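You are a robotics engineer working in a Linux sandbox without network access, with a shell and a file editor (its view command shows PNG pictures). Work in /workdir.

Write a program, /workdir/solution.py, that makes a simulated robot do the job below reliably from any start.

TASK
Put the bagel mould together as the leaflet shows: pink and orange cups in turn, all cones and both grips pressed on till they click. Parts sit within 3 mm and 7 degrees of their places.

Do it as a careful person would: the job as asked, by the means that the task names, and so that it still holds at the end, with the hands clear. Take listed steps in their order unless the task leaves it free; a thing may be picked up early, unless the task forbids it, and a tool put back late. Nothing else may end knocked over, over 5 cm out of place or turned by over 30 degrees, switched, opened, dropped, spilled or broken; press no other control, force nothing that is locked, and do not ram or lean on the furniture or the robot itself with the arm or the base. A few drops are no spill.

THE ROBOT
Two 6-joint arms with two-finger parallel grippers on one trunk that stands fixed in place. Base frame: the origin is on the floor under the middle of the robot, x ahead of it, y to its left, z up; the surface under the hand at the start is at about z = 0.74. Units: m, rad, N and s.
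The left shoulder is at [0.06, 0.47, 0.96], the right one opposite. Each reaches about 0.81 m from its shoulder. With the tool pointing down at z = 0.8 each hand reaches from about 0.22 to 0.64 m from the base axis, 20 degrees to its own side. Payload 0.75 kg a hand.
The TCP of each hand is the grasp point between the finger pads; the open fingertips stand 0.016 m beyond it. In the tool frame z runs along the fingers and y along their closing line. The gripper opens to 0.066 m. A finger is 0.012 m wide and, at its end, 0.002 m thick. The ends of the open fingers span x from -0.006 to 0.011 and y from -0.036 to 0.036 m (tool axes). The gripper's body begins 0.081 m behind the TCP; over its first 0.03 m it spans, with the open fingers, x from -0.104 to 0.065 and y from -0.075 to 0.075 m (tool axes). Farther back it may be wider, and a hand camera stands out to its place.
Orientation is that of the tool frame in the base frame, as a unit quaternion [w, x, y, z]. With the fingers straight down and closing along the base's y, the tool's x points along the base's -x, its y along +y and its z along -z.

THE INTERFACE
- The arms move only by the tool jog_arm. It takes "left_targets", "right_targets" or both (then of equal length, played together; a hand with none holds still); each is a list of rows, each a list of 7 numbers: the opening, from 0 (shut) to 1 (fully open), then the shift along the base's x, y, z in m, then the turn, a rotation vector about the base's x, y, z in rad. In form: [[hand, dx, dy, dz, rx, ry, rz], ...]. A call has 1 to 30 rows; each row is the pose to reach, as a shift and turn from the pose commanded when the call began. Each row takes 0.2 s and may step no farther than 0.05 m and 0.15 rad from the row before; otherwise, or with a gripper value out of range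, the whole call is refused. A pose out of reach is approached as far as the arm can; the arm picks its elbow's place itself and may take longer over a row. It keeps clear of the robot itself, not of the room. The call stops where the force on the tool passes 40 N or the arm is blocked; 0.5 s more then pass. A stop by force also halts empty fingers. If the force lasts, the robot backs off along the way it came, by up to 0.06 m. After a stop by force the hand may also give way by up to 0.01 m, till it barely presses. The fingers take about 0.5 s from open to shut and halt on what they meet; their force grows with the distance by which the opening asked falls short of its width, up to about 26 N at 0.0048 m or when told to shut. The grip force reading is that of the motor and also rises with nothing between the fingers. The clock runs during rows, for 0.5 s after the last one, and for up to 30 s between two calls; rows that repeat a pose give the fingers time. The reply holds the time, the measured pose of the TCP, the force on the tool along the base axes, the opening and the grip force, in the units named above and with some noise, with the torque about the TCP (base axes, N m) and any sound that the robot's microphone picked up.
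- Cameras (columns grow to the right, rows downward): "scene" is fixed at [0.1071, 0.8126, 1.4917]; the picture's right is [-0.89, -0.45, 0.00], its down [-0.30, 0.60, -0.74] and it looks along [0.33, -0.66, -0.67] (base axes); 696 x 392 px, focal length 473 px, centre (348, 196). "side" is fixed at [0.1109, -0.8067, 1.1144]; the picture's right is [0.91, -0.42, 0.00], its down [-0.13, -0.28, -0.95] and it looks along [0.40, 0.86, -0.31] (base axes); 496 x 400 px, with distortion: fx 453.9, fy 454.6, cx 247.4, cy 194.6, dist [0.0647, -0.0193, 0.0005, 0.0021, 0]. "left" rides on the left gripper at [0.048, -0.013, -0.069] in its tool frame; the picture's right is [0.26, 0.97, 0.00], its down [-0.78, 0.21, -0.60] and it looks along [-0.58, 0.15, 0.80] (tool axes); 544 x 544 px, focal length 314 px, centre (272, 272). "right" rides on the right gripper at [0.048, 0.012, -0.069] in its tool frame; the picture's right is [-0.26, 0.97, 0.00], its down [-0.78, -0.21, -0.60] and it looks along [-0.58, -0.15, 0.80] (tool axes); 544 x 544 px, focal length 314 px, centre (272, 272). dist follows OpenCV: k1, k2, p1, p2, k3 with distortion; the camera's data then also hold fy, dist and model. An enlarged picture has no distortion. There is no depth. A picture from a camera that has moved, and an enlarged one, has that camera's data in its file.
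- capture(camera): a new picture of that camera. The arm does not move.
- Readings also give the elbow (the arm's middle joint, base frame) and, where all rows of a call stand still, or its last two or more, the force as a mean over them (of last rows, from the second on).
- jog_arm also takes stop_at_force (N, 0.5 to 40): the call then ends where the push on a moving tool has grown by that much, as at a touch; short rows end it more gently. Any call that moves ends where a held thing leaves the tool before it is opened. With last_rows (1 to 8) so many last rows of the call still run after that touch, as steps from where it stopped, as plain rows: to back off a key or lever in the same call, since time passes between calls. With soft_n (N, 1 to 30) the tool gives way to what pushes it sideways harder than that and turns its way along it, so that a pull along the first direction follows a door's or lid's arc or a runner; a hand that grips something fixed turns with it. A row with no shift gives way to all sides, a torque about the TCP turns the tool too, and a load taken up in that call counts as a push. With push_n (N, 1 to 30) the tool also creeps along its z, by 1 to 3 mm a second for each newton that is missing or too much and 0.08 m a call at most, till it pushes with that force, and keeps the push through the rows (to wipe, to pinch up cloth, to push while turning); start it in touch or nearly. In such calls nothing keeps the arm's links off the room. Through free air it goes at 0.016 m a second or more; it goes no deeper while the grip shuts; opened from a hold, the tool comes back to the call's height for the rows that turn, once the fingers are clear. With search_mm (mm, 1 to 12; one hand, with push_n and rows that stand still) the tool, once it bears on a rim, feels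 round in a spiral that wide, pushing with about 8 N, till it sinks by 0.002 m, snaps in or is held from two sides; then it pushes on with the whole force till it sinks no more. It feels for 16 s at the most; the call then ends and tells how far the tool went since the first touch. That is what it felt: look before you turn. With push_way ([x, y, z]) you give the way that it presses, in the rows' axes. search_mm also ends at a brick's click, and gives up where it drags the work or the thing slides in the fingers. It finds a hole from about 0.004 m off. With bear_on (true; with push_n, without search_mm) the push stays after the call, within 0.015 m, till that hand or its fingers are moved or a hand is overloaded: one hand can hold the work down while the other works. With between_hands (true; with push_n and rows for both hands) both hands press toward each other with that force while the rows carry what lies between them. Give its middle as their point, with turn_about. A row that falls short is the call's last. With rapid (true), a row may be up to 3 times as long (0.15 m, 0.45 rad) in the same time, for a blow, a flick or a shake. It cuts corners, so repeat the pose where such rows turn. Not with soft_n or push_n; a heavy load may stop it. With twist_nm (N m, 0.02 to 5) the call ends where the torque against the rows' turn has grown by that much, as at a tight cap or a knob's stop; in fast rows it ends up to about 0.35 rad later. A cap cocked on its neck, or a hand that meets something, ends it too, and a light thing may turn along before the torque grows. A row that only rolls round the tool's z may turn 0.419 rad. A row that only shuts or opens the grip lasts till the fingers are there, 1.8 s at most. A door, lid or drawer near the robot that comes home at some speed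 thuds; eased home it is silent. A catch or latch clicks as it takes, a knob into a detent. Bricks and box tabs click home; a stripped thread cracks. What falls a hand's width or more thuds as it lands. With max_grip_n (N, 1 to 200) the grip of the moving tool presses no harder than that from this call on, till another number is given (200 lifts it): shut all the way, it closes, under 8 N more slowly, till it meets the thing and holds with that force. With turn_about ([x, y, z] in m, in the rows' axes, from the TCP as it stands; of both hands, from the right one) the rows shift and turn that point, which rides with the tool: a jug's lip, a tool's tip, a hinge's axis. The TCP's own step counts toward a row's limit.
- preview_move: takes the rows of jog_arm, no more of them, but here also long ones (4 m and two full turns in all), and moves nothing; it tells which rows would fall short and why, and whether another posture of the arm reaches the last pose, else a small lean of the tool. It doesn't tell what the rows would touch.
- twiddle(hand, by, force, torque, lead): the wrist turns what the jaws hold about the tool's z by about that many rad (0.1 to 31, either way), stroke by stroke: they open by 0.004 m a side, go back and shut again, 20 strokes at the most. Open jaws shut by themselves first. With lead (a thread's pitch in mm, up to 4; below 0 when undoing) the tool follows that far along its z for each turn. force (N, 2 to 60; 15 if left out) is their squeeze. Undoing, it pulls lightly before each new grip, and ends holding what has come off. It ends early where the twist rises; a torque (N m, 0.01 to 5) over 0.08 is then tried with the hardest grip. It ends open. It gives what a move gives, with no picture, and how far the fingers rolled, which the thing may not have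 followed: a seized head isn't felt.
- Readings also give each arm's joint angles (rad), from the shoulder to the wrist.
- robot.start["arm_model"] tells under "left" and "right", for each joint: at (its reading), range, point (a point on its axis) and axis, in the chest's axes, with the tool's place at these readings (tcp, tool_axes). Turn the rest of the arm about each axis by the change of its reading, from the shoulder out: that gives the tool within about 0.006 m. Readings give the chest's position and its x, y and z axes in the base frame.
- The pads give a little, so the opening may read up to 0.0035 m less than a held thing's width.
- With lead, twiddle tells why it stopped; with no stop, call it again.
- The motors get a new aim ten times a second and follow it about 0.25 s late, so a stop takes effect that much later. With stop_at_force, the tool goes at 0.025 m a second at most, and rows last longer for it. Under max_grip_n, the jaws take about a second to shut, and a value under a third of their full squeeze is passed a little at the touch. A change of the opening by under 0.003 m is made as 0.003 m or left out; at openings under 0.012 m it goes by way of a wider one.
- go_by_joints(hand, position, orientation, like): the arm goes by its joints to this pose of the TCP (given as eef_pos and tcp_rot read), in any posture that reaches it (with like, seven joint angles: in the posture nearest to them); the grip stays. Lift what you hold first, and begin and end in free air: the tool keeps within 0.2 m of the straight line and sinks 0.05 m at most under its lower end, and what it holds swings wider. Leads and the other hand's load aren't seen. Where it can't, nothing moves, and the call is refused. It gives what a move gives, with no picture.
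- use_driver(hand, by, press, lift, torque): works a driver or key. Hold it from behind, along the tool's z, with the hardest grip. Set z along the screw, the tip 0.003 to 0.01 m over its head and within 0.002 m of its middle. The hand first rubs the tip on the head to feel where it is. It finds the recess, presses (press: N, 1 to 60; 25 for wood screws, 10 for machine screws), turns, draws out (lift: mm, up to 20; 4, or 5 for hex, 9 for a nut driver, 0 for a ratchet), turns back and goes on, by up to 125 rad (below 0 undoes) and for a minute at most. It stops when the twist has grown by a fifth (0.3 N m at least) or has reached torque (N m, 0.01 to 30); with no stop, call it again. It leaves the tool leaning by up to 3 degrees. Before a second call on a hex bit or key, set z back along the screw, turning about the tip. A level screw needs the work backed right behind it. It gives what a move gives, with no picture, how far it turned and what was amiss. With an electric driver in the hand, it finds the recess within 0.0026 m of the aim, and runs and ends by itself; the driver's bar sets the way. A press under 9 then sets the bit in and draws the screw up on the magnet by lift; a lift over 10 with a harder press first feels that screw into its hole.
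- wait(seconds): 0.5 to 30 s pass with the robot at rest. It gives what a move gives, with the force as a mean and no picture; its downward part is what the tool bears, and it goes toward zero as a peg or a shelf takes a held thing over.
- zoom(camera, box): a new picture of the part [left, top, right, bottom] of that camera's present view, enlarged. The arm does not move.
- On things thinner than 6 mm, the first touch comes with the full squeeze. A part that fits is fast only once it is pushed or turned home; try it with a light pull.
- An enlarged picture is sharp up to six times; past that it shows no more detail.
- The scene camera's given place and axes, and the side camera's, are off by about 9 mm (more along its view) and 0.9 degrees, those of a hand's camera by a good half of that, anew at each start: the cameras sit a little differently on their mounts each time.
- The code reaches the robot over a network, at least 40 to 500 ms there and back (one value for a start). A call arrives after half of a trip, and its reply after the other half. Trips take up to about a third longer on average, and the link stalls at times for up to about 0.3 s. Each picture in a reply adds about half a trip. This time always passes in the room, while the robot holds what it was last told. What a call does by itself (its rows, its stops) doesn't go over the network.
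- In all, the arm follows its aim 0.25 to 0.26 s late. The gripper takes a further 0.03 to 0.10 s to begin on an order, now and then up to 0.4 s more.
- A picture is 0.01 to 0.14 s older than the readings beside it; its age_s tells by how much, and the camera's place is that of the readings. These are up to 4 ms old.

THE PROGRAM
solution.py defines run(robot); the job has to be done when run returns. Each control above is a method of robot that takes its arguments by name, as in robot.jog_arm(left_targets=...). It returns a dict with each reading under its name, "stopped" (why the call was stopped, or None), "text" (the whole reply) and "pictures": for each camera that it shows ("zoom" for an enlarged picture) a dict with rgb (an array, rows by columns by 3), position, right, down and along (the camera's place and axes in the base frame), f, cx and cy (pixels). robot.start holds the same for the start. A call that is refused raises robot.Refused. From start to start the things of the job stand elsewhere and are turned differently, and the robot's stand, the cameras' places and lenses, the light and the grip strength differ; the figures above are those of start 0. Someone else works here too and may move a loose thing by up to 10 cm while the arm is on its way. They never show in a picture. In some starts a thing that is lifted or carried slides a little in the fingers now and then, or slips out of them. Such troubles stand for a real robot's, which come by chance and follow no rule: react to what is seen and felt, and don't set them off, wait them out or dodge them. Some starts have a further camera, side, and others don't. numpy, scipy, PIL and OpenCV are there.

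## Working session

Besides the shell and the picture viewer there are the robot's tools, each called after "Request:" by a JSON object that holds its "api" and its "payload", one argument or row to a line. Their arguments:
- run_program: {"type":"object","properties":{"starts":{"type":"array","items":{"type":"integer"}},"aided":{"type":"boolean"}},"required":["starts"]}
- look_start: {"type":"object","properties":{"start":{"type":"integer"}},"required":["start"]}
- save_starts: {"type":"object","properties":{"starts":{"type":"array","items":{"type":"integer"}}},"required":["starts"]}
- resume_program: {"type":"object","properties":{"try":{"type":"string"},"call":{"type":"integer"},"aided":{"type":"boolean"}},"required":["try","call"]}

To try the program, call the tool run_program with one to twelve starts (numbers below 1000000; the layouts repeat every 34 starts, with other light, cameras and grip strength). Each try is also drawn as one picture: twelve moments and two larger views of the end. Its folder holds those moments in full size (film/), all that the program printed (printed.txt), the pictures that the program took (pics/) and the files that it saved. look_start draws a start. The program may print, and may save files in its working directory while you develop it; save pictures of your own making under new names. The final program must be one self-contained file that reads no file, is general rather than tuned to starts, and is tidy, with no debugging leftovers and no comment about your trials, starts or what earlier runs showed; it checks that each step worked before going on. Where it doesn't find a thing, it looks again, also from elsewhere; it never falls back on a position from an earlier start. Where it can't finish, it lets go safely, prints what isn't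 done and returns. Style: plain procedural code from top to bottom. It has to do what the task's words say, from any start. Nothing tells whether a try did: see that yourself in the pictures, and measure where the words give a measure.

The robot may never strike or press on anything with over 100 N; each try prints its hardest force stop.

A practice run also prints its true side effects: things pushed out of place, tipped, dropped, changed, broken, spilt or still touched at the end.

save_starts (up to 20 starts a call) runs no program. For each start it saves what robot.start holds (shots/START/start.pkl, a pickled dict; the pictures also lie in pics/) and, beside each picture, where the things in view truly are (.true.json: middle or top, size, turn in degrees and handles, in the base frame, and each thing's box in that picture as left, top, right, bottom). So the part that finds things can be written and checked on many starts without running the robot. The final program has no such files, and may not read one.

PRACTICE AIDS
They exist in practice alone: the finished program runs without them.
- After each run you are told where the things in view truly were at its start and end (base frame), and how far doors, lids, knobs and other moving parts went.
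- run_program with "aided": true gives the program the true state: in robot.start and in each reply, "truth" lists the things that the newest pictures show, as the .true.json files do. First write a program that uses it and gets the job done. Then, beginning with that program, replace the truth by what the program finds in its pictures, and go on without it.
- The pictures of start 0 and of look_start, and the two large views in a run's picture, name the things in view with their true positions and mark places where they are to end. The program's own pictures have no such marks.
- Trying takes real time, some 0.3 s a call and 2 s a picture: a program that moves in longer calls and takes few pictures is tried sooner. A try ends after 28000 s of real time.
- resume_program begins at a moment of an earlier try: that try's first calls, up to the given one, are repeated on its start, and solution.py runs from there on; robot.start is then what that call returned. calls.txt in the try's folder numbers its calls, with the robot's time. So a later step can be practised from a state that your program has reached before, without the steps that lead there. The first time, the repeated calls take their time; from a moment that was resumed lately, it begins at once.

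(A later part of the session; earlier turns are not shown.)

```bash
cd /workdir; for d in runs/011_start*; do echo "== $d"; grep '[A-Z][A-Z]' $d/notes.txt | cut -c1-200 | head -30; done
```

```text
== runs/011_start0
44/120s PLAN cone right [439.7 -6.2] (0.0135, -0.7, 0.0) 3.28 stand [500.0 -200.0]
47/138s NOT SEEN
47/138s SEARCH [439.7 -6.2 749.7]
49/143s PLAN cone right [438.0 -6.7] (0.0135, 0.7, 0.0) 2.06 stand [380.0 -80.0]
66/176s DRAG left [-30.0 0.0 0.0 0.0 0.0 0.0] -0.30 0.39
77/199s INSPECT
79/201s PLAN pink left [433.5 313.1] (0.058, 0.62, 0.0) 0.35 mount [594.9 64.3]
103/240s PLAN pink left [485.2 406.6] (0.058, 0.25, 0.0) 0.05 mount [523.4 159.2]
125/272s PLAN pink left [326.7 354.5] (0.058, 0.45, 0.0) 0.23 mount [500.1 -5.2]
147/306s PLAN orange left [614.1 544.6] (0.058, 0.45, 0.0) 0.12 mount [608.7 152.5]
168/338s PLAN orange right [392.7 158.9] (0.058, 0.72, 0.0) 1.47 mount [587.1 -13.6]
196/393s PLAN orange left [732.5 446.2] (0.058, 0.62, 0.0) 0.45 mount [515.1 80.5]
219/435s PLAN cone left [380.0 -80.0] (0.0135, 0.45, 0.0) 0.12 mount [609.1 152.0]
241/466s PLAN cone right [594.3 -203.3] (0.0135, 0.7, 0.0) 1.54 stand [400.0 -40.0]
262/508s PLAN cone left [400.0 -40.0] (0.0135, 0.62, 0.0) 0.40 mount [598.2 68.8]
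313/582s PLAN cone right [564.5 -295.9] (0.0135, 0.6, 0.0) 2.11 stand [460.0 -180.0]
333/619s PLAN cone right [460.0 -180.0] (0.0135, 0.62, 0.0) 0.77 mount [582.5 -11.7]
369/671s PLAN cone right [417.7 -388.0] (0.0135, 0.7, 0.0) 1.22 stand [420.0 20.0]
390/713s PLAN cone left [420.0 20.0] (0.0135, 0.25, 0.0) 0.13 mount [519.5 164.8]
414/752s PLAN cone right [528.5 -137.3] (0.0135, 0.25, 0.0) 3.33 lay [420.0 -180.0]
433/792s PLAN cone right [420.4 -180.3] (0.0135, 0.7, 0.0) 1.17 stand [400.0 60.0]
450/824s PLAN cone left [400.0 60.0] (0.0135, 0.25, 0.0) 0.13 mount [509.4 82.3]
478/869s INSPECT
484/884s PLAN cone right [587.8 -133.2] (0.0135, 0.5, 0.0) 3.53 lay [420.0 -180.0]
499/913s PLAN cone right [419.4 -180.3] (0.0135, 0.7, 0.0) 1.17 stand [420.0 -180.0]
516/946s PLAN cone right [420.0 -180.0] (0.0135, 0.45, 0.0) 0.16 mount [498.1 -0.1]
570/1019s PLAN grip right [362.4 8.7] (0.02, 0.45, 0.0) 1.36 mount [530.4 -70.7]
596/1060s PLAN grip right [705.7 -281.7] (0.02, 0.62, 0.0) 2.16 stand [380.0 80.0]
613/1089s PLAN grip left [379.7 78.8] (0.02, 0.0, 0.0) 1.16 mount [564.7 222.2]
642/1136s INSPECT
== runs/011_start10
43/109s PLAN orange right [416.3 24.3] (0.058, 0.25, 0.0) 0.09 stand [500.0 -360.0]
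60/142s PLAN cone right [446.8 -106.3] (0.0135, 0.6, -0.22) 4.56 stand [500.0 -280.0]
76/167s DRAG right [-30.0 0.0 0.0 0.0 0.0 226.9] -0.30 0.49
83/178s PINCH FAILED [2.0 1.7 -13.2 9.1 -11.2 2.8] [-4.7 -3.7 1.0]
84/180s INSPECT
86/182s DRAG right [-30.0 0.0 0.0 0.0 0.0 226.9] -0.30 0.42
101/203s INSPECT
103/204s PLAN pink right [374.6 184.3] (0.058, 0.72, 0.0) 2.23 mount [603.0 -52.6]
106/212s NOT SEEN
106/212s PLAN pink right [376.1 123.4] (0.058, 0.62, 0.0) 0.59 mount [603.0 -52.6]
132/244s PLAN pink left [415.0 289.5] (0.058, 0.45, 0.0) 0.20 mount [510.0 19.9]
152/276s PLAN pink left [605.6 403.8] (0.058, 0.45, 0.0) 0.11 mount [508.8 19.9]
173/304s PLAN pink right [400.0 120.0] (0.058, 0.62, 0.0) 0.51 mount [531.7 -145.7]
197/340s PLAN orange left [516.9 184.4] (0.058, 0.62, 0.0) 0.54 mount [591.1 30.9]
223/382s PLAN orange right [500.0 -360.0] (0.058, 0.45, 0.0) 0.26 mount [615.3 -134.3]
248/422s PLAN orange left [646.5 185.2] (0.058, 0.72, 0.0) 0.91 mount [521.2 -63.7]
270/455s PLAN cone right [498.7 -277.0] (0.0135, 0.25, 0.0) 0.52 stand [400.0 -40.0]
288/484s PLAN cone left [400.0 -40.0] (0.0135, 0.62, 0.0) 0.56 mount [592.5 30.3]
321/529s PLAN cone right [438.9 -180.6] (0.0135, 0.7, 0.0) 1.53 stand [520.0 -280.0]
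339/561s PLAN cone right [520.0 -280.0] (0.0135, 0.62, 0.0) 0.46 mount [604.6 -51.7]
363/592s PLAN cone right [431.5 -307.7] (0.0135, 0.7, 0.0) 1.42 stand [400.0 -40.0]
383/627s PLAN cone right [400.0 -40.0] (0.0135, 0.45, 0.0) 0.22 mount [616.9 -133.7]
407/657s PLAN cone right [345.7 -84.1] (0.0135, -0.78, 0.0) 2.43 stand [420.0 20.0]
425/688s PLAN cone left [420.0 20.0] (0.0135, 0.45, 0.0) 0.22 mount [511.3 19.7]
448/720s PLAN cone right [548.5 -420.4] (0.0135, 0.25, 0.0) 3.29 lay [440.0 -240.0]
456/741s PINCH FAILED [-3.0 -0.5 -18.1 0.1 -0.9 2.6] [-1.8 0.2 -0.8]
457/742s PLAN cone right [549.5 -421.8] (0.0135, -0.3, 0.0) 3.52 lay [480.0 -260.0]
474/770s PLAN cone right [479.8 -260.9] (0.0135, 0.6, 0.0) 1.39 stand [380.0 -60.0]
491/794s PLAN cone right [380.0 -60.0] (0.0135, 0.45, 0.0) 0.16 mount [522.4 -62.6]
517/826s INSPECT
== runs/011_start13
43/119s PLAN cone right [682.0 -204.5] (0.0135, -0.78, 0.22) 3.51 lay [440.0 -240.0]
64/162s PLAN pink left [286.4 238.2] (0.058, 0.62, 0.0) 0.38 mount [535.9 1.9]
111/246s PLAN pink left [474.9 343.4] (0.058, 0.62, 0.0) 0.37 mount [537.4 1.0]
136/281s PLAN pink left [394.3 529.0] (0.058, 0.62, 0.0) 0.76 mount [469.0 -95.1]
165/326s PLAN pink left [540.0 480.0] (0.058, 0.25, 0.0) 0.06 mount [440.2 69.1]
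187/360s PLAN orange left [486.4 255.5] (0.058, 0.25, 0.0) 0.23 stand [360.0 -40.0]
202/385s PLAN orange right [360.0 -40.0] (0.058, 0.45, 0.0) 0.20 mount [551.0 -81.2]
224/428s PLAN orange right [340.0 -100.0] (0.058, 0.62, 0.0) 0.27 mount [551.6 -82.1]
244/456s PLAN orange left [600.0 296.5] (0.058, 0.25, 0.0) 0.16 mount [523.8 83.2]
268/497s PLAN orange left [631.1 410.3] (0.058, 0.45, 0.0) 0.11 mount [455.1 -13.6]
293/533s PLAN cone right [440.1 -239.7] (0.0135, 0.6, 0.0) 1.53 stand [560.0 -440.0]
311/570s PLAN cone right [560.0 -440.0] (0.0135, 0.45, 0.0) 0.16 mount [551.8 -83.3]
357/631s PLAN cone left [316.6 79.3] (0.0135, 0.7, 0.0) 1.30 stand [360.0 20.0]
374/663s PLAN cone left [360.0 20.0] (0.0135, 0.62, 0.0) 0.38 mount [537.1 -1.3]
398/697s PLAN cone right [401.4 -309.4] (0.0135, 0.7, 0.0) 1.06 stand [360.0 20.0]
416/733s PLAN cone left [360.0 20.0] (0.0135, 0.25, 0.0) 0.15 mount [523.9 80.4]
445/779s PLAN cone right [405.8 -427.6] (0.0135, 0.7, 0.0) 1.42 stand [520.0 -220.0]
468/824s PLAN cone right [520.0 -220.0] (0.0135, 0.25, 0.0) 0.09 mount [468.6 -97.1]
493/859s PLAN cone left [306.7 -1.5] (0.0135, 0.25, 0.0) 3.31 lay [480.0 260.0]
510/894s PLAN cone left [480.4 259.7] (0.0135, 0.7, 0.0) 1.15 stand [360.0 60.0]
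526/924s PLAN cone left [360.0 60.0] (0.0135, 0.45, 0.0) 0.16 mount [455.1 -15.6]
559/969s INSPECT
563/981s PLAN cone right [293.5 -236.6] (0.0135, 0.25, 0.0) 3.29 lay [320.0 -120.0]
580/1013s PLAN cone right [321.6 -118.1] (0.0135, 0.7, 0.0) 1.13 stand [320.0 40.0]
601/1051s PLAN cone left [320.0 40.0] (0.0135, 0.25, 0.0) 0.10 mount [442.7 69.1]
626/1090s PLAN grip right [559.2 -290.2] (0.02, 0.0, 0.0) 1.15 mount [520.2 -153.1]
660/1142s PLAN grip right [282.8 -345.8] (0.02, 0.45, -0.22) 3.21 stand [320.0 0.0]
678/1175s PLAN grip left [320.5 0.8] (0.02, 0.0, 0.0) 1.13 mount [472.5 135.9]
722/1234s PLAN grip left [500.7 239.2] (0.02, 0.25, 0.0) 1.13 mount [475.9 139.5]
745/1268s INSPECT
== runs/011_start15
44/108s PLAN pink left [321.1 329.7] (0.058, 0.25, 0.0) 0.10 mount [528.0 127.7]
70/154s PLAN pink left [315.9 45.7] (0.058, 0.25, 0.0) 0.04 mount [449.6 40.0]
109/201s PLAN pink left [340.0 40.0] (0.058, 0.45, 0.0) 0.10 mount [448.6 39.5]
134/227s PLAN pink left [672.4 282.7] (0.058, 0.45, 0.0) 0.15 mount [439.6 210.5]
155/252s PLAN orange left [506.1 354.4] (0.058, 0.45, 0.0) 0.11 mount [529.6 48.9]
177/277s PLAN orange left [498.5 499.0] (0.058, 0.25, 0.0) 0.05 mount [523.1 214.0]
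200/305s PLAN orange left [410.3 374.3] (0.058, 0.25, 0.0) 0.04 mount [443.1 128.2]
224/334s PLAN cone right [394.6 -118.7] (0.0135, 0.7, 0.0) 1.13 stand [360.0 60.0]
241/362s PLAN cone left [360.0 60.0] (0.0135, 0.45, 0.0) 0.20 mount [530.0 47.8]
244/371s NOT SEEN
244/371s SEARCH [360.0 60.0 755.5]
247/377s PLAN cone left [362.4 104.8] (0.0135, 0.45, 0.0) 0.13 mount [530.0 47.8]
277/411s PLAN cone right [496.5 -329.1] (0.0135, 0.7, 0.0) 1.22 stand [360.0 20.0]
295/443s PLAN cone left [360.0 20.0] (0.0135, 0.25, 0.0) 0.12 mount [526.0 130.5]
318/475s PLAN cone right [336.2 -370.6] (0.0135, -0.7, 0.0) 2.58 stand [360.0 40.0]
337/506s PLAN cone left [360.0 40.0] (0.0135, 0.25, 0.0) 0.09 mount [522.6 213.5]
360/537s PLAN cone right [612.9 -281.0] (0.0135, -0.3, 0.0) 3.56 lay [380.0 -140.0]
380/570s PLAN cone right [379.0 -141.0] (0.0135, 0.7, 0.0) 1.19 stand [360.0 60.0]
401/603s PLAN cone left [340.0 -40.0] (0.0135, 0.25, 0.0) 0.15 mount [447.1 44.2]
431/642s PLAN cone right [548.1 -111.9] (0.0135, 0.6, 0.44) 5.14 stand [360.0 80.0]
451/677s PLAN cone left [360.0 80.0] (0.0135, 0.25, 0.0) 0.09 mount [443.6 126.3]
475/710s PLAN cone right [591.5 -162.8] (0.035, -0.5, 0.0) 6.11 lay [340.0 -40.0]
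494/743s PLAN cone left [340.2 -40.2] (0.0135, -0.7, 0.0) 2.21 stand [500.0 360.0]
516/777s PLAN cone left [500.0 360.0] (0.0135, 0.25, 0.0) 0.03 mount [439.2 208.8]
538/801s PLAN grip right [320.4 -214.0] (0.02, 0.45, 0.0) 1.21 mount [490.9 -19.2]
566/838s PLAN grip right [421.0 -231.2] (0.02, 0.0, 0.0) 1.21 stand [340.0 0.0]
582/863s PLAN grip left [340.1 1.2] (0.02, 0.25, 0.0) 1.10 mount [474.9 275.3]
613/904s INSPECT
== runs/011_start2
44/116s PLAN pink left [499.3 283.8] (0.058, 0.62, 0.0) 0.34 mount [581.0 64.1]
67/162s PLAN pink left [667.5 456.8] (0.058, 0.62, 0.0) 0.26 mount [500.8 -22.0]
93/198s PLAN pink left [381.3 99.1] (0.058, 0.25, 0.0) 0.04 mount [497.2 144.7]
116/230s PLAN orange left [473.2 387.3] (0.058, 0.72, 0.0) 1.33 mount [583.8 -19.7]
138/262s PLAN orange left [380.5 291.7] (0.058, 0.25, 0.0) 0.14 mount [581.8 145.8]
163/298s PLAN orange left [331.8 390.2] (0.058, 0.25, 0.0) 0.10 mount [498.5 61.8]
187/335s PLAN cone right [482.6 -225.3] (0.0135, 0.7, 0.0) 2.05 stand [560.0 -400.0]
207/373s PLAN cone right [560.0 -400.0] (0.0135, 0.62, 0.0) 0.63 mount [583.5 -20.3]
239/417s PLAN cone right [359.4 -82.9] (0.0135, 0.6, 0.0) 2.06 stand [400.0 40.0]
257/451s PLAN cone right [379.7 -80.4] (0.0135, 0.7, 0.0) 1.52 stand [300.0 20.0]
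276/480s PLAN cone left [300.0 20.0] (0.0135, 0.62, 0.0) 0.34 mount [582.6 64.1]
300/518s PLAN cone right [292.0 -161.1] (0.0135, 0.7, 0.0) 1.07 stand [400.0 40.0]
318/552s PLAN cone left [400.0 40.0] (0.0135, 0.25, 0.0) 0.18 mount [581.3 146.0]
345/594s PLAN cone right [338.3 -256.4] (0.0135, 0.7, 0.0) 1.69 stand [520.0 -280.0]
368/639s PLAN cone right [520.0 -280.0] (0.0135, 0.45, 0.0) 0.16 mount [501.1 -22.2]
391/670s PLAN cone right [599.6 -251.1] (0.0135, 0.7, -0.22) 3.72 stand [400.0 40.0]
409/707s PLAN cone left [400.0 40.0] (0.0135, 0.25, 0.0) 0.15 mount [498.5 61.7]
438/752s INSPECT
444/768s PLAN cone left [349.0 -4.8] (0.0135, 0.25, 0.0) 3.32 lay [500.0 340.0]
465/807s PLAN cone left [498.8 339.2] (0.0135, 0.7, 0.0) 1.04 stand [560.0 420.0]
484/840s PLAN cone left [560.0 420.0] (0.0135, 0.25, 0.0) 0.09 mount [495.7 146.4]
521/890s PLAN grip right [424.6 -139.5] (0.02, 0.25, 0.0) 1.35 mount [541.8 -83.6]
552/938s PLAN grip right [678.7 -170.2] (0.02, 0.62, 0.22) 3.96 stand [380.0 80.0]
568/963s PLAN grip left [380.6 80.1] (0.02, 0.0, 0.0) 1.14 mount [536.9 210.9]
596/1007s INSPECT
== runs/011_start20
44/108s PLAN pink left [384.6 409.6] (0.058, 0.72, 0.0) 0.70 mount [501.8 -67.5]
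74/154s PLAN pink left [490.9 150.5] (0.058, 0.25, 0.0) 0.03 mount [420.1 17.0]
99/182s PLAN pink left [683.5 354.2] (0.058, 0.72, 0.0) 1.27 mount [416.8 -149.2]
101/186s NOT SEEN
101/186s SEARCH [683.5 354.2 756.1]
104/192s PLAN pink left [751.4 375.0] (0.058, 0.72, 0.0) 1.97 mount [416.8 -149.2]
132/235s PLAN pink left [540.0 380.0] (0.058, 0.72, 0.0) 1.98 mount [417.0 -150.4]
151/267s PLAN pink left [460.0 180.0] (0.058, 0.25, 0.0) 0.15 stand [320.0 20.0]
166/285s PLAN pink right [320.0 20.0] (0.058, 0.25, 0.0) 0.10 mount [416.8 -150.4]
188/316s PLAN orange left [410.4 297.7] (0.058, 0.45, 0.0) 0.20 mount [502.9 15.6]
219/354s PLAN orange right [340.5 153.3] (0.058, 0.72, 0.0) 0.62 mount [500.4 -151.4]
262/415s PLAN orange right [560.0 -380.0] (0.058, 0.25, 0.0) 0.05 mount [500.2 -150.9]
284/440s PLAN orange left [537.8 254.8] (0.058, 0.45, 0.0) 0.23 mount [418.2 -66.8]
309/471s PLAN cone left [259.9 -21.3] (0.0135, 0.7, 0.0) 1.11 stand [520.0 200.0]
326/495s PLAN cone left [520.0 200.0] (0.0135, 0.45, 0.0) 0.17 mount [503.3 15.5]
349/522s PLAN cone right [439.7 -279.7] (0.0135, -0.85, 0.0) 1.98 stand [520.0 -400.0]
353/533s NOT SEEN
353/533s PLAN cone right [506.2 -308.1] (0.0135, 0.7, 0.0) 1.12 stand [500.0 -300.0]
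372/563s PLAN cone right [500.0 -300.0] (0.0135, 0.25, 0.0) 0.08 mount [502.4 -68.7]
400/596s PLAN cone right [441.6 -285.2] (0.0135, 0.7, 0.0) 1.05 stand [540.0 -280.0]
416/619s PLAN cone right [540.0 -280.0] (0.0135, 0.25, 0.0) 0.08 mount [500.7 -151.2]
438/644s PLAN cone right [297.6 -347.1] (0.0135, 0.6, 0.0) 1.54 stand [320.0 80.0]
455/672s PLAN cone left [320.0 80.0] (0.0135, 0.25, 0.0) 0.11 mount [420.6 17.1]
482/708s PLAN cone right [447.5 -369.3] (0.0135, 0.7, 0.0) 1.14 stand [520.0 -300.0]
503/739s PLAN cone right [520.0 -300.0] (0.0135, 0.25, 0.0) 0.10 mount [418.8 -66.3]
529/769s PLAN cone right [356.7 -468.2] (0.0135, 0.7, 0.0) 1.04 stand [540.0 -260.0]
545/793s PLAN cone right [540.0 -260.0] (0.0135, 0.25, 0.0) 0.09 mount [416.5 -148.6]
572/824s PLAN grip right [336.1 -298.3] (0.02, 0.25, 0.0) 1.13 mount [456.2 -214.3]
606/866s PLAN grip right [296.4 -224.3] (0.02, 0.0, 0.0) 1.30 stand [300.0 0.0]
622/890s PLAN grip left [301.1 1.1] (0.02, 0.0, 0.0) 1.14 mount [463.8 79.4]
== runs/011_start24
43/118s PLAN cone right [640.0 -65.0] (0.035, -0.68, 0.0) 4.22 lay [600.0 -420.0]
46/134s NOT SEEN
46/134s PLAN pink left [483.7 425.0] (0.058, 0.62, 0.0) 0.66 mount [550.0 -22.1]
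69/175s PLAN pink left [563.1 232.9] (0.058, 0.72, 0.0) 0.87 mount [471.4 -110.3]
89/215s PLAN pink right [340.0 -40.0] (0.058, 0.25, 0.0) 0.09 mount [470.7 -110.6]
113/253s PLAN pink left [446.2 276.9] (0.058, 0.25, 0.0) 0.11 mount [461.1 56.2]
137/291s PLAN orange right [327.7 80.9] (0.058, 0.45, 0.0) 0.22 mount [554.0 -105.2]
160/330s PLAN orange left [357.3 417.8] (0.058, 0.45, 0.0) 0.19 mount [544.5 60.8]
189/381s PLAN orange left [314.8 181.4] (0.058, 0.45, 0.0) 0.29 mount [544.6 61.8]
216/420s PLAN orange left [500.0 220.0] (0.058, 0.62, 0.0) 0.26 mount [465.0 -25.7]
246/460s PLAN cone right [420.6 -256.4] (0.0135, 0.7, 0.0) 1.73 stand [560.0 -340.0]
265/500s PLAN cone right [560.0 -340.0] (0.0135, 0.25, 0.0) 0.10 mount [553.2 -103.9]
292/539s PLAN cone right [359.7 -192.1] (0.0135, 0.6, 0.0) 1.59 stand [560.0 -500.0]
308/566s PLAN cone right [560.0 -500.0] (0.0135, 0.45, 0.0) 0.31 mount [547.0 -22.6]
333/608s PLAN cone right [473.5 -337.0] (0.0135, 0.7, 0.0) 1.29 stand [300.0 80.0]
352/647s PLAN cone left [300.0 80.0] (0.0135, 0.45, 0.0) 0.19 mount [542.7 61.1]
384/697s PLAN cone right [405.9 -419.5] (0.0135, 0.7, 0.0) 1.12 stand [340.0 -20.0]
403/734s PLAN cone right [340.0 -20.0] (0.0135, 0.25, 0.0) 0.09 mount [467.2 -109.5]
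429/770s PLAN cone left [422.3 576.5] (0.0135, 0.7, 0.0) 2.16 stand [380.0 -60.0]
433/785s NOT SEEN
433/785s SEARCH [422.3 576.5 749.1]
441/807s PLAN cone left [419.8 576.8] (0.0135, 0.7, 0.0) 2.22 stand [380.0 -60.0]
443/815s NOT SEEN
443/815s SEARCH [419.8 576.8 749.0]
451/837s PLAN cone left [421.6 576.8] (0.0135, 0.7, 0.0) 2.18 stand [380.0 -60.0]
453/845s NOT SEEN
453/845s SEARCH [421.6 576.8 749.0]
463/871s PLAN cone right [387.5 -355.8] (0.0135, 0.25, 0.0) 3.27 lay [420.0 -240.0]
481/904s PLAN cone right [421.4 -238.7] (0.0135, 0.7, 0.0) 1.11 stand [540.0 -340.0]
498/935s PLAN cone right [540.0 -340.0] (0.0135, 0.25, 0.0) 0.08 mount [461.4 -26.9]
== runs/011_start28
43/109s DRAG right [-30.0 30.0 0.0 0.0 0.0 453.8] -0.55 0.36
56/138s INSPECT
59/146s PLAN pink left [499.3 347.0] (0.058, 0.25, 0.0) 0.14 mount [539.3 89.3]
132/252s PLAN pink left [424.5 514.3] (0.058, 0.25, 0.0) 0.08 mount [530.8 97.0]
156/282s PLAN pink left [540.0 320.0] (0.058, 0.62, 0.0) 0.27 mount [498.5 -16.0]
187/319s PLAN pink left [713.0 422.8] (0.058, 0.62, 0.0) 0.28 mount [385.4 14.8]
210/350s PLAN orange left [456.2 230.2] (0.058, 0.62, 0.0) 0.39 mount [570.8 24.2]
212/352s NOT SEEN
212/352s PLAN orange left [393.3 159.8] (0.058, 0.62, 0.0) 0.39 mount [570.8 24.2]
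233/379s PLAN orange left [374.8 349.3] (0.058, 0.25, 0.0) 0.07 mount [458.3 55.8]
258/412s PLAN orange left [616.5 203.5] (0.058, 0.45, 0.0) 0.16 mount [426.0 -58.0]
281/441s PLAN cone right [363.6 -225.2] (0.0135, 0.7, 0.0) 1.41 stand [360.0 100.0]
299/471s PLAN cone left [360.0 100.0] (0.0135, 0.62, 0.0) 0.43 mount [571.5 23.6]
341/525s PLAN cone right [336.8 -302.5] (0.0135, 0.7, 0.0) 1.10 stand [360.0 100.0]
357/552s PLAN cone left [360.0 100.0] (0.0135, 0.25, 0.0) 0.13 mount [530.7 97.0]
382/587s PLAN cone right [382.6 -365.9] (0.0135, 0.7, 0.0) 1.22 stand [580.0 -340.0]
398/615s PLAN cone right [580.0 -340.0] (0.0135, 0.45, 0.0) 0.16 mount [499.2 -16.9]
421/644s PLAN cone right [564.5 -418.0] (0.0135, 0.25, 0.0) 3.54 lay [560.0 -280.0]
439/679s PLAN cone right [562.7 -279.8] (0.0135, 0.7, 0.0) 1.19 stand [360.0 100.0]
457/705s PLAN cone left [360.0 100.0] (0.0135, 0.25, 0.0) 0.11 mount [458.3 55.6]
479/737s PLAN cone right [563.0 -177.7] (0.0135, -0.3, 0.0) 3.57 lay [500.0 -340.0]
498/768s PLAN cone right [500.3 -340.6] (0.0135, 0.7, 0.0) 1.03 stand [540.0 -340.0]
513/790s PLAN cone right [540.0 -340.0] (0.0135, 0.25, 0.0) 0.08 mount [427.3 -57.9]
535/819s PLAN cone right [644.0 -145.0] (0.035, 0.73, 0.0) 5.85 lay [540.0 -320.0]
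555/853s PLAN cone right [542.1 -320.8] (0.0135, 0.7, 0.0) 1.19 stand [460.0 -180.0]
574/886s PLAN cone right [460.0 -180.0] (0.0135, 0.25, 0.0) 0.09 mount [385.6 14.3]
601/921s PLAN grip right [382.7 -161.4] (0.02, 0.0, 0.0) 1.16 mount [349.7 -54.2]
627/953s PLAN grip right [421.4 -291.0] (0.02, 0.25, 0.0) 3.51 stand [360.0 -160.0]
643/979s PLAN grip left [359.4 -160.7] (0.02, -0.55, 0.0) 1.98 mount [607.8 89.4]
702/1050s PLAN grip left [540.2 260.5] (0.02, 0.62, 0.0) 1.51 mount [607.5 91.7]
== runs/011_start31
44/114s PLAN pink left [370.5 210.0] (0.058, 0.72, 0.0) 0.98 mount [541.7 -48.8]
69/161s PLAN pink left [569.2 312.5] (0.058, 0.25, 0.0) 0.05 mount [481.3 51.7]
91/191s PLAN pink left [581.2 194.4] (0.058, 0.72, 0.0) 0.64 mount [440.8 -109.6]
113/221s PLAN orange left [494.0 473.3] (0.058, 0.62, 0.0) 0.31 mount [561.9 31.2]
148/272s PLAN orange left [677.9 237.6] (0.058, 0.62, 0.0) 0.51 stand [380.0 60.0]
163/295s PLAN orange right [380.0 60.0] (0.058, 0.45, 0.0) 0.21 mount [522.8 -131.8]
191/337s PLAN orange left [356.6 340.0] (0.058, 0.45, 0.0) 0.20 mount [460.5 -30.5]
215/374s PLAN cone right [581.0 -265.7] (0.0135, 0.6, 0.0) 1.83 stand [360.0 -40.0]
233/406s PLAN cone left [360.0 -40.0] (0.0135, 0.62, 0.0) 0.41 mount [562.5 28.7]
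258/445s PLAN cone right [463.7 -287.3] (0.0135, 0.7, 0.0) 1.26 stand [600.0 -460.0]
277/482s PLAN cone right [600.0 -460.0] (0.0135, 0.45, 0.0) 0.17 mount [544.2 -53.1]
303/517s PLAN cone right [387.9 -267.9] (0.0135, 0.7, 0.0) 1.10 stand [560.0 -260.0]
319/546s PLAN cone right [560.0 -260.0] (0.0135, 0.25, 0.0) 0.09 mount [524.6 -133.8]
349/586s PLAN cone right [463.6 -347.4] (0.0135, 0.6, 0.0) 1.53 stand [360.0 40.0]
365/615s PLAN cone left [360.0 40.0] (0.0135, 0.25, 0.0) 0.13 mount [481.9 49.5]
391/655s PLAN cone right [507.7 -358.3] (0.0135, 0.7, 0.0) 1.13 stand [360.0 -20.0]
409/691s PLAN cone right [360.0 -20.0] (0.0135, 0.25, 0.0) 0.10 mount [464.5 -32.3]
485/789s INSPECT
487/795s NO WAY cone 0
487/795s SEARCH [501.3 -39.7 756.0]
489/797s PLAN cone right [690.7 -130.9] (0.035, 0.73, 0.0) 3.75 lay [580.0 -500.0]
509/831s PLAN cone right [577.7 -498.5] (0.0135, 0.7, 0.0) 1.13 stand [500.0 -360.0]
526/865s PLAN cone right [500.0 -360.0] (0.0135, 0.25, 0.0) 0.08 mount [441.8 -112.1]
550/897s INSPECT
552/902s PLAN grip right [509.7 -438.0] (0.02, 0.25, 0.0) 1.07 mount [468.1 -183.8]
580/940s PLAN grip right [380.6 -338.5] (0.02, 0.45, 0.0) 1.35 stand [380.0 60.0]
596/962s PLAN grip left [379.4 61.6] (0.02, 0.25, 0.0) 1.20 mount [534.7 103.0]
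620/1004s INSPECT
== runs/011_start32
44/108s DRAG left [15.0 0.0 0.0 0.0 0.0 226.9] -0.30 0.11
57/137s INSPECT
59/141s PLAN pink left [550.6 432.7] (0.058, 0.25, 0.0) 0.10 mount [494.8 89.4]
81/170s PLAN pink left [525.5 193.9] (0.058, 0.25, 0.0) 0.05 mount [433.2 -10.8]
103/197s PLAN pink left [347.7 494.5] (0.058, 0.25, 0.0) 0.13 mount [332.4 50.8]
130/232s PLAN orange left [329.4 188.3] (0.058, 0.45, 0.0) 0.16 mount [513.5 8.4]
151/259s PLAN orange left [463.7 300.3] (0.058, 0.25, 0.0) 0.05 mount [414.1 69.5]
178/292s PLAN orange left [626.8 165.2] (0.058, 0.45, 0.0) 0.18 mount [351.4 -30.2]
202/320s PLAN cone right [539.5 -288.0] (0.0135, 0.7, 0.0) 1.31 stand [320.0 140.0]
222/354s PLAN cone left [320.0 140.0] (0.0135, 0.45, 0.0) 0.23 mount [513.5 7.6]
256/397s PLAN cone right [392.5 -295.9] (0.0135, 0.7, 0.0) 1.15 stand [300.0 -120.0]
260/409s CHANGED
260/409s PLAN cone right [312.1 -286.0] (0.0135, 0.6, 0.0) 1.58 stand [300.0 -120.0]
278/439s PLAN cone left [300.0 -120.0] (0.0135, 0.45, 0.0) 0.22 mount [493.6 90.2]
305/475s PLAN cone right [466.8 -335.1] (0.0135, 0.7, 0.0) 1.33 stand [440.0 -120.0]
324/505s PLAN cone right [440.0 -120.0] (0.0135, 0.25, 0.0) 0.10 mount [431.6 -10.3]
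345/530s PLAN cone right [390.2 -297.6] (0.0135, 0.6, 0.0) 1.46 stand [300.0 140.0]
361/552s PLAN cone left [300.0 140.0] (0.0135, 0.25, 0.0) 0.08 mount [412.2 71.9]
383/581s PLAN cone right [603.3 -395.1] (0.0135, 0.6, 0.0) 2.54 stand [440.0 -120.0]
401/609s PLAN cone right [440.0 -120.0] (0.0135, 0.25, 0.0) 0.09 mount [350.3 -29.6]
423/635s PLAN cone right [320.3 -419.2] (0.0135, 0.25, 0.0) 3.44 lay [360.0 -140.0]
440/668s PLAN cone right [359.4 -139.6] (0.0135, 0.7, 0.0) 1.08 stand [360.0 -160.0]
456/693s PLAN cone right [360.0 -160.0] (0.0135, 0.25, 0.0) 0.10 mount [330.0 51.7]
481/722s PLAN grip right [501.9 -224.4] (0.02, 0.25, 0.0) 1.07 mount [278.7 -4.5]
506/751s PLAN grip right [407.8 -187.6] (0.02, 0.25, 0.0) 2.00 stand [340.0 -140.0]
522/775s PLAN grip left [339.1 -139.8] (0.02, -0.55, 0.0) 1.88 mount [563.9 64.9]
615/877s PLAN grip left [499.8 240.1] (0.02, 0.45, 0.0) 1.37 mount [562.3 68.2]
641/911s INSPECT
== runs/011_start33
43/115s PLAN cone left [632.0 66.0] (0.0135, -0.85, 0.0) 3.81 stand [520.0 500.0]
59/154s PLAN pink left [433.1 374.0] (0.058, 0.45, 0.0) 0.16 mount [537.2 41.9]
82/189s PLAN pink right [343.2 68.8] (0.058, 0.25, 0.0) 0.19 mount [455.9 -43.3]
109/235s PLAN pink left [313.1 217.5] (0.058, 0.25, 0.0) 0.08 mount [451.1 123.3]
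112/244s NOT SEEN
112/244s PLAN pink left [310.2 142.8] (0.058, 0.25, 0.0) 0.04 mount [451.1 123.3]
130/268s PLAN orange left [488.2 269.8] (0.058, 0.72, 0.0) 0.99 mount [539.6 -40.8]
158/312s PLAN orange left [577.0 296.2] (0.058, 0.25, 0.0) 0.04 mount [536.3 125.9]
185/350s PLAN orange left [330.8 360.8] (0.058, 0.25, 0.0) 0.07 mount [453.4 40.4]
210/388s PLAN cone left [520.0 500.0] (0.0135, 0.62, 0.0) 0.86 mount [537.4 -40.3]
236/427s PLAN cone right [482.1 -164.0] (0.0135, 0.7, 0.0) 1.18 stand [340.0 80.0]
256/468s PLAN cone left [340.0 80.0] (0.0135, 0.45, 0.0) 0.21 mount [537.4 43.0]
283/510s PLAN cone right [385.8 -294.2] (0.0135, 0.25, 0.0) 3.27 lay [420.0 -200.0]
302/552s PLAN cone right [419.7 -198.6] (0.0135, 0.6, 0.0) 1.48 stand [300.0 80.0]
320/587s PLAN cone left [300.0 80.0] (0.0135, 0.25, 0.0) 0.12 mount [535.1 126.1]
344/626s PLAN cone right [341.9 -121.2] (0.0135, 0.6, 0.0) 2.73 stand [340.0 -20.0]
362/659s PLAN cone right [340.0 -20.0] (0.0135, 0.25, 0.0) 0.10 mount [454.8 -42.2]
394/703s PLAN cone right [549.5 -351.7] (0.0135, 0.25, 0.0) 3.32 lay [460.0 -220.0]
410/731s PLAN cone right [460.4 -219.2] (0.0135, 0.7, 0.0) 1.21 stand [300.0 80.0]
427/763s PLAN cone left [300.0 80.0] (0.0135, 0.25, 0.0) 0.11 mount [452.5 41.3]
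454/806s PLAN cone right [290.3 -234.3] (0.0135, 0.25, 0.0) 3.27 lay [340.0 -120.0]
474/842s PLAN cone right [340.7 -119.5] (0.0135, 0.7, 0.0) 1.12 stand [300.0 80.0]
492/876s PLAN cone left [300.0 80.0] (0.0135, 0.25, 0.0) 0.08 mount [451.8 126.0]
516/913s PLAN grip right [415.4 -380.2] (0.02, 0.25, 0.0) 1.13 mount [497.7 -104.9]
544/957s PLAN grip right [601.6 -168.7] (0.02, 0.45, 0.0) 1.36 stand [340.0 40.0]
561/988s PLAN grip left [338.5 39.4] (0.02, 0.0, 0.0) 1.12 mount [494.3 188.1]
600/1043s INSPECT
== runs/011_start7
44/113s PLAN grip right [663.7 -306.1] (0.02, 0.62, 0.44) 4.54 stand [620.0 -320.0]
62/158s PLAN pink left [309.4 435.4] (0.058, 0.45, 0.0) 0.19 mount [574.0 84.3]
84/195s PLAN pink left [671.4 433.8] (0.058, 0.25, 0.0) 0.06 mount [493.6 171.0]
111/232s PLAN pink left [341.7 224.3] (0.058, 0.45, 0.0) 0.12 mount [486.7 4.7]
133/262s PLAN orange left [342.7 78.8] (0.058, 0.25, 0.0) 0.04 mount [577.2 167.0]
159/300s PLAN orange left [559.3 412.2] (0.058, 0.62, 0.0) 0.60 mount [572.0 0.9]
180/329s PLAN orange left [491.0 296.8] (0.058, 0.25, 0.0) 0.07 mount [491.4 86.3]
201/357s PLAN cone right [523.7 -112.5] (0.0135, 0.6, 0.0) 1.93 stand [380.0 40.0]
223/397s PLAN cone left [380.0 40.0] (0.0135, 0.25, 0.0) 0.14 mount [576.9 168.0]
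248/435s PLAN cone right [430.9 -245.3] (0.0135, 0.7, 0.0) 1.83 stand [400.0 -20.0]
268/477s PLAN cone left [400.0 -20.0] (0.0135, 0.45, 0.0) 0.24 mount [573.7 84.6]
299/524s PLAN cone right [336.6 -280.9] (0.0135, 0.6, 0.0) 1.94 stand [400.0 -20.0]
318/560s PLAN cone right [400.0 -20.0] (0.0135, 0.62, 0.0) 0.66 mount [570.5 1.3]
346/598s PLAN cone left [339.7 -40.8] (0.0135, 0.25, 0.0) 3.38 lay [500.0 360.0]
363/639s PLAN cone left [498.3 362.2] (0.0135, 0.7, 0.0) 1.03 stand [500.0 320.0]
382/671s PLAN cone left [500.0 320.0] (0.0135, 0.25, 0.0) 0.08 mount [492.5 170.9]
408/704s PLAN cone right [338.6 -143.1] (0.0135, 0.25, 0.0) 3.28 lay [420.0 -180.0]
427/742s PLAN cone right [419.7 -179.6] (0.0135, 0.7, 0.0) 1.14 stand [340.0 40.0]
447/778s PLAN cone left [340.0 40.0] (0.0135, 0.25, 0.0) 0.11 mount [488.2 87.7]
474/819s PLAN cone right [675.2 -192.3] (0.0135, -0.6, 0.0) 4.47 lay [420.0 -180.0]
490/848s PLAN cone right [419.1 -180.3] (0.0135, 0.7, 0.0) 1.13 stand [380.0 -80.0]
506/874s PLAN cone right [380.0 -80.0] (0.0135, 0.45, 0.0) 0.16 mount [486.9 4.1]
531/908s PLAN grip right [618.8 -319.8] (0.02, 0.45, 0.0) 1.29 mount [526.3 -61.8]
560/952s PLAN grip right [539.7 -235.3] (0.02, 0.25, 0.0) 1.18 stand [380.0 20.0]
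579/980s PLAN grip left [381.3 22.0] (0.02, 0.0, 0.0) 1.14 mount [534.3 233.0]
609/1026s INSPECT
```

```bash
cd /workdir/dev; cat p1_arm.py
```

```text
"""Puts the bagel mould together as the leaflet shows: pink cups, orange cups, cones, grips.

Both arms are first calibrated with their own cameras against the fingers and the mould's frame.
Every part is then measured close up before it is taken, and again in the fingers before it is set.
"""
import cv2
import numpy as np
from scipy import ndimage
from scipy.spatial.transform import Rotation

TABLE = 0.74
UP = np.array([0.0, 0.0, 1.0])
SIDE = {"left": -1.0, "right": 1.0}
OTHER = {"left": "right", "right": "left"}

# The arm: link lengths, the joint ranges that are used, and each joint's dead band and stiffness.
UPPER_ARM, ELBOW_OFFSET, FOREARM, HAND = 0.30594, 0.1974, 0.300, 0.1998
JOINT_LOW = np.array([-1.2, -1.0, 0.60, -2.5, 0.25, -2.93])
JOINT_HIGH = np.array([1.9, 1.195, 2.70, 2.5, 2.0, 2.93])
DEAD_BAND = np.array([0.003, 0.020, 0.005, 0.002, 0.003, 0.002])
STIFFNESS = np.array([200.0, 290.0, 315.0, 60.0, 90.0, 30.0])

# The hand, in its tool frame: the middle of the fingertips and the camera's nominal mount.
FULL_GAP = 0.066
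TIP = np.array([0.0027, 0.0, 0.0168])
MOUNT_PLACE = {hand: np.array([0.0477, 0.0126 * s, -0.070]) for hand, s in SIDE.items()}
MOUNT_AXES = {hand: Rotation.from_matrix([[-0.256 * s, -0.7757, -0.5769],
                                          [0.9667, -0.2051 * s, -0.1532 * s],
                                          [0.0, -0.5969, 0.8023]]).as_matrix() for hand, s in SIDE.items()}

link = {}
arms = {}
world = {}


# ---------------------------------------------------------------- geometry

def length(v):
    return np.linalg.norm(v, axis=-1)


def wrap(angle):
    return (angle + np.pi) % (2 * np.pi) - np.pi


def turn(vector):
    return cv2.Rodrigues(np.array(vector, float))[0]


def turn_of(matrix):
    return Rotation.from_matrix(matrix).as_rotvec()


def about_z(angle):
    c, s = np.cos(angle), np.sin(angle)
    return np.array([[c, -s, 0.0], [s, c, 0.0], [0.0, 0.0, 1.0]])


def about_y(angle):
    c, s = np.cos(angle), np.sin(angle)
    return np.array([[c, 0.0, s], [0.0, 1.0, 0.0], [-s, 0.0, c]])


def bearing(v):
    return np.arctan2(v[1], v[0])


def tool_axes(heading, lean):
    """Closing line level, camera side toward heading; with lean > 0 the fingers point that way too."""
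    return about_z(heading + np.pi) @ about_y(np.pi + lean)


def solve(misses, start, guess, spread, softness, rounds=3):
    """Robust least squares; guess and spread are what is known beforehand."""
    x, spread = np.array(start, float), np.array(spread, float)
    for _ in range(rounds):
        miss = misses(x)
        slope = np.array([misses(x + step) - miss for step in np.diag(1e-4 * spread)]) / 1e-4
        weighted = slope / (1 + (miss / softness) ** 2)
        x -= spread * np.linalg.solve(weighted @ slope.T + np.eye(len(x)), weighted @ miss + (x - guess) / spread)
    return x


# ---------------------------------------------------------------- kinematics

def shoulder(hand):
    return np.array([0.06, -0.47 * SIDE[hand], 0.96])


def forward(hand, q):
    s = SIDE[hand]
    waist = about_z(s * q[0])
    fore = waist @ about_y(q[1] + q[2])
    axes = fore @ about_z(s * q[3]) @ about_y(q[4]) @ about_z(s * q[5])
    elbow = shoulder(hand) + UPPER_ARM * waist @ about_y(q[1] + ELBOW_OFFSET)[:, 2]
    return elbow + FOREARM * fore[:, 2] + HAND * axes[:, 2], axes


def inverse(hand, place, axes):
    """Joint angles with the elbow up and the wrist bent down, or None out of reach."""
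    s = SIDE[hand]
    wrist = place - HAND * axes[:, 2] - shoulder(hand)
    reach = np.sqrt(wrist @ wrist)
    if not 0.1 < reach < UPPER_ARM + FOREARM:
        return None
    bend = np.arccos((reach ** 2 - UPPER_ARM ** 2 - FOREARM ** 2) / (2 * UPPER_ARM * FOREARM))
    lift = np.arccos(wrist[2] / reach) - np.arctan2(FOREARM * np.sin(bend), UPPER_ARM + FOREARM * np.cos(bend))
    rest = (about_z(bearing(wrist)) @ about_y(lift + bend)).T @ axes
    return np.array([s * bearing(wrist), lift - ELBOW_OFFSET, bend + ELBOW_OFFSET, s * bearing(rest[:, 2]),
                     np.arccos(max(-1.0, min(1.0, rest[2, 2]))), s * np.arctan2(rest[2, 1], -rest[2, 0])])


def pose_miss(pose, goal):
    return np.r_[goal[0] - pose[0], turn_of(goal[1] @ pose[1].T)]


def jacobian(hand, q):
    pose = forward(hand, q)
    return np.array([pose_miss(pose, forward(hand, q + step)) for step in 1e-5 * np.eye(6)]).T / 1e-5


def tool_pose(hand, q=None):
    """Where the tool truly is at these readings, by the calibration."""
    arm = arms[hand]
    place, axes = forward(hand, (arm["q"] if q is None else q) + arm["offsets"])
    return place + arm["base"], axes


def joints_for(hand, place, axes, slack=0.0):
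    """The readings at which the tool truly has this pose, or None outside the joint ranges."""
    arm = arms[hand]
    q = inverse(hand, place - arm["base"], axes)
    if q is None:
        return None
    q = q - arm["offsets"]
    return q if (q > JOINT_LOW - slack).all() and (q < JOINT_HIGH + slack).all() else None


# ---------------------------------------------------------------- moving

def take_readings(reply):
    for hand, arm in arms.items():
        arm["q"] = np.delete(np.array(reply[hand + "_joint angles"], float), 2)
        arm["gap"] = reply[hand + "_finger_gap"]


def jog(hand, rows, **options):
    """Sends rows with the present opening. False if they were refused, stopped or out of reach."""
    arm, robot = arms[hand], link["robot"]
    rows = [[min(1.0, arm["opening"] / FULL_GAP)] + [float(v) for v in row] for row in rows]
    try:
        reply = robot.jog_arm(**{hand + "_targets": rows}, **options)
    except robot.Refused:
        return False
    take_readings(reply)
    arm["sounds"] += " " + (reply.get("heard") or "")
    return not reply["stopped"] and "out of reach" not in reply["text"]


def set_gap(hand, gap, **options):
    """Opens or shuts the fingers, and gives them time to get there."""
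    arms[hand]["opening"] = float(gap)
    jog(hand, [np.zeros(6)], **options)
    jog(hand, [np.zeros(6)])


def commanded(hand, aim):
    """The pose to command so that the joints, sagging under the arm's weight, pull toward aim."""
    upper, fore = UPPER_ARM * np.sin(aim[1] + ELBOW_OFFSET), FOREARM * np.sin(aim[1] + aim[2])
    return forward(hand, aim - np.array([0.0, 0.061 * upper + 0.036 * fore, 0.033 * fore, 0.0, 0.0, 0.0]))


def steps(hand, start, end, pace=1.0):
    """Aims on the straight line in joint space, each a row's length from the last."""
    poses = [commanded(hand, aim) for aim in np.linspace(start, end, 7)]
    moves = np.array([pose_miss(a, b) for a, b in zip(poses, poses[1:])])
    rows = 6 * max(length(moves[:, :3]).max() / 0.044, length(moves[:, 3:]).max() / 0.125)
    return list(np.linspace(start, end, int(rows / pace) + 2)[1:])


def play(hand, aims):
    """Sends aims as rows. False if the arm was stopped."""
    arm = arms[hand]
    for batch in np.array_split(aims, len(aims) // 23 + 1):
        origin = commanded(hand, arm["aim"])
        if not jog(hand, [pose_miss(origin, commanded(hand, aim)) for aim in batch]):
            arm["aim"] = arm["q"]
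            return False
        arm["aim"] = batch[-1]
    return True


def drive(hand, waypoints, pace=1.0):
    """Follows straight lines in joint space, leading each joint by its dead band. False if it was stopped."""
    arm = arms[hand]
    here, aims = arm["q"], [arm["aim"]]
    for goal in waypoints:
        lead = np.clip((goal - here) / 0.003, -1, 1) * DEAD_BAND
        lead[1] = np.sign(goal[1] - here[1]) * DEAD_BAND[1] if abs(goal[1] - here[1]) > 3e-4 else 0.0
        if len(aims) == 1 and abs(here + lead - aims[0]).max() > 0.01:
            aims += steps(hand, aims[-1], here + lead)
        aims += steps(hand, aims[-1], goal + lead, pace)
        before, here = here, goal
    if abs(aims[-1] - aims[-2]).max() > 0.03:
        aims.insert(-1, 0.2 * aims[-2] + 0.8 * aims[-1])
    if not play(hand, aims[1:] + aims[-1:]):
        return False
    moved = (arm["q"] - before) * np.sign(lead) > 0.002
    arm["aim"] = arm["q"] + np.where(moved, lead, np.clip(arm["aim"] - arm["q"], -DEAD_BAND, DEAD_BAND))
    return True


def settle(hand, pose, within, point=TIP, way=UP):
    """Brings a point of the tool onto the line that runs this way through its goal, sparing the stiff shoulder."""
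    arm = arms[hand]
    weight = np.array([1.0, 1.0, 0.2, 0.03, 0.03, 0.03])

    def miss_at(q):
        place, axes = tool_pose(hand, q)
        miss = pose_miss((place + axes @ point, axes), (pose[0] + pose[1] @ point, pose[1]))
        miss[:2] -= way[:2] * miss[2] / way[2]
        return miss * weight

    for _ in range(4):
        miss = miss_at(arm["q"])
        note("settle", miss / weight * 1000)
        if length(miss[:3]) < within and length(miss[3:]) < 0.001:
            break
        rows = np.array([miss - miss_at(arm["q"] + step) for step in 1e-5 * np.eye(6)]).T / 1e-5
        damping = np.array([0.02, 0.03, 0.05, 0.02, 0.02, 0.01])
        for _ in range(2):
            step = np.linalg.solve(rows.T @ rows + np.diag(damping ** 2), rows.T @ miss)
            damping[1] = 30.0 if -0.008 < step[1] < 0.001 else damping[1]
        if not drive(hand, [arm["q"] + 0.85 * step]):
            return False
    return length(miss_at(arm["q"])[:3]) < 2.5 * within


def reach(hand, poses, pace=0.6):
    """Moves through nearby tool poses."""
    waypoints = [joints_for(hand, *pose, slack=0.12) for pose in poses]
    return not any(q is None for q in waypoints) and drive(hand, waypoints, pace)


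def lean_on(hand, newtons):
    """Adds a push straight down, by asking each joint for its share of the torque."""
    arm = arms[hand]
    place, axes = tool_pose(hand)
    torques = jacobian(hand, arm["q"]).T @ np.r_[-newtons * UP, np.cross(axes @ TIP, -newtons * UP)]
    return play(hand, [arm["aim"] + share * torques / STIFFNESS for share in (0.5, 1.0, 1.0)])
```

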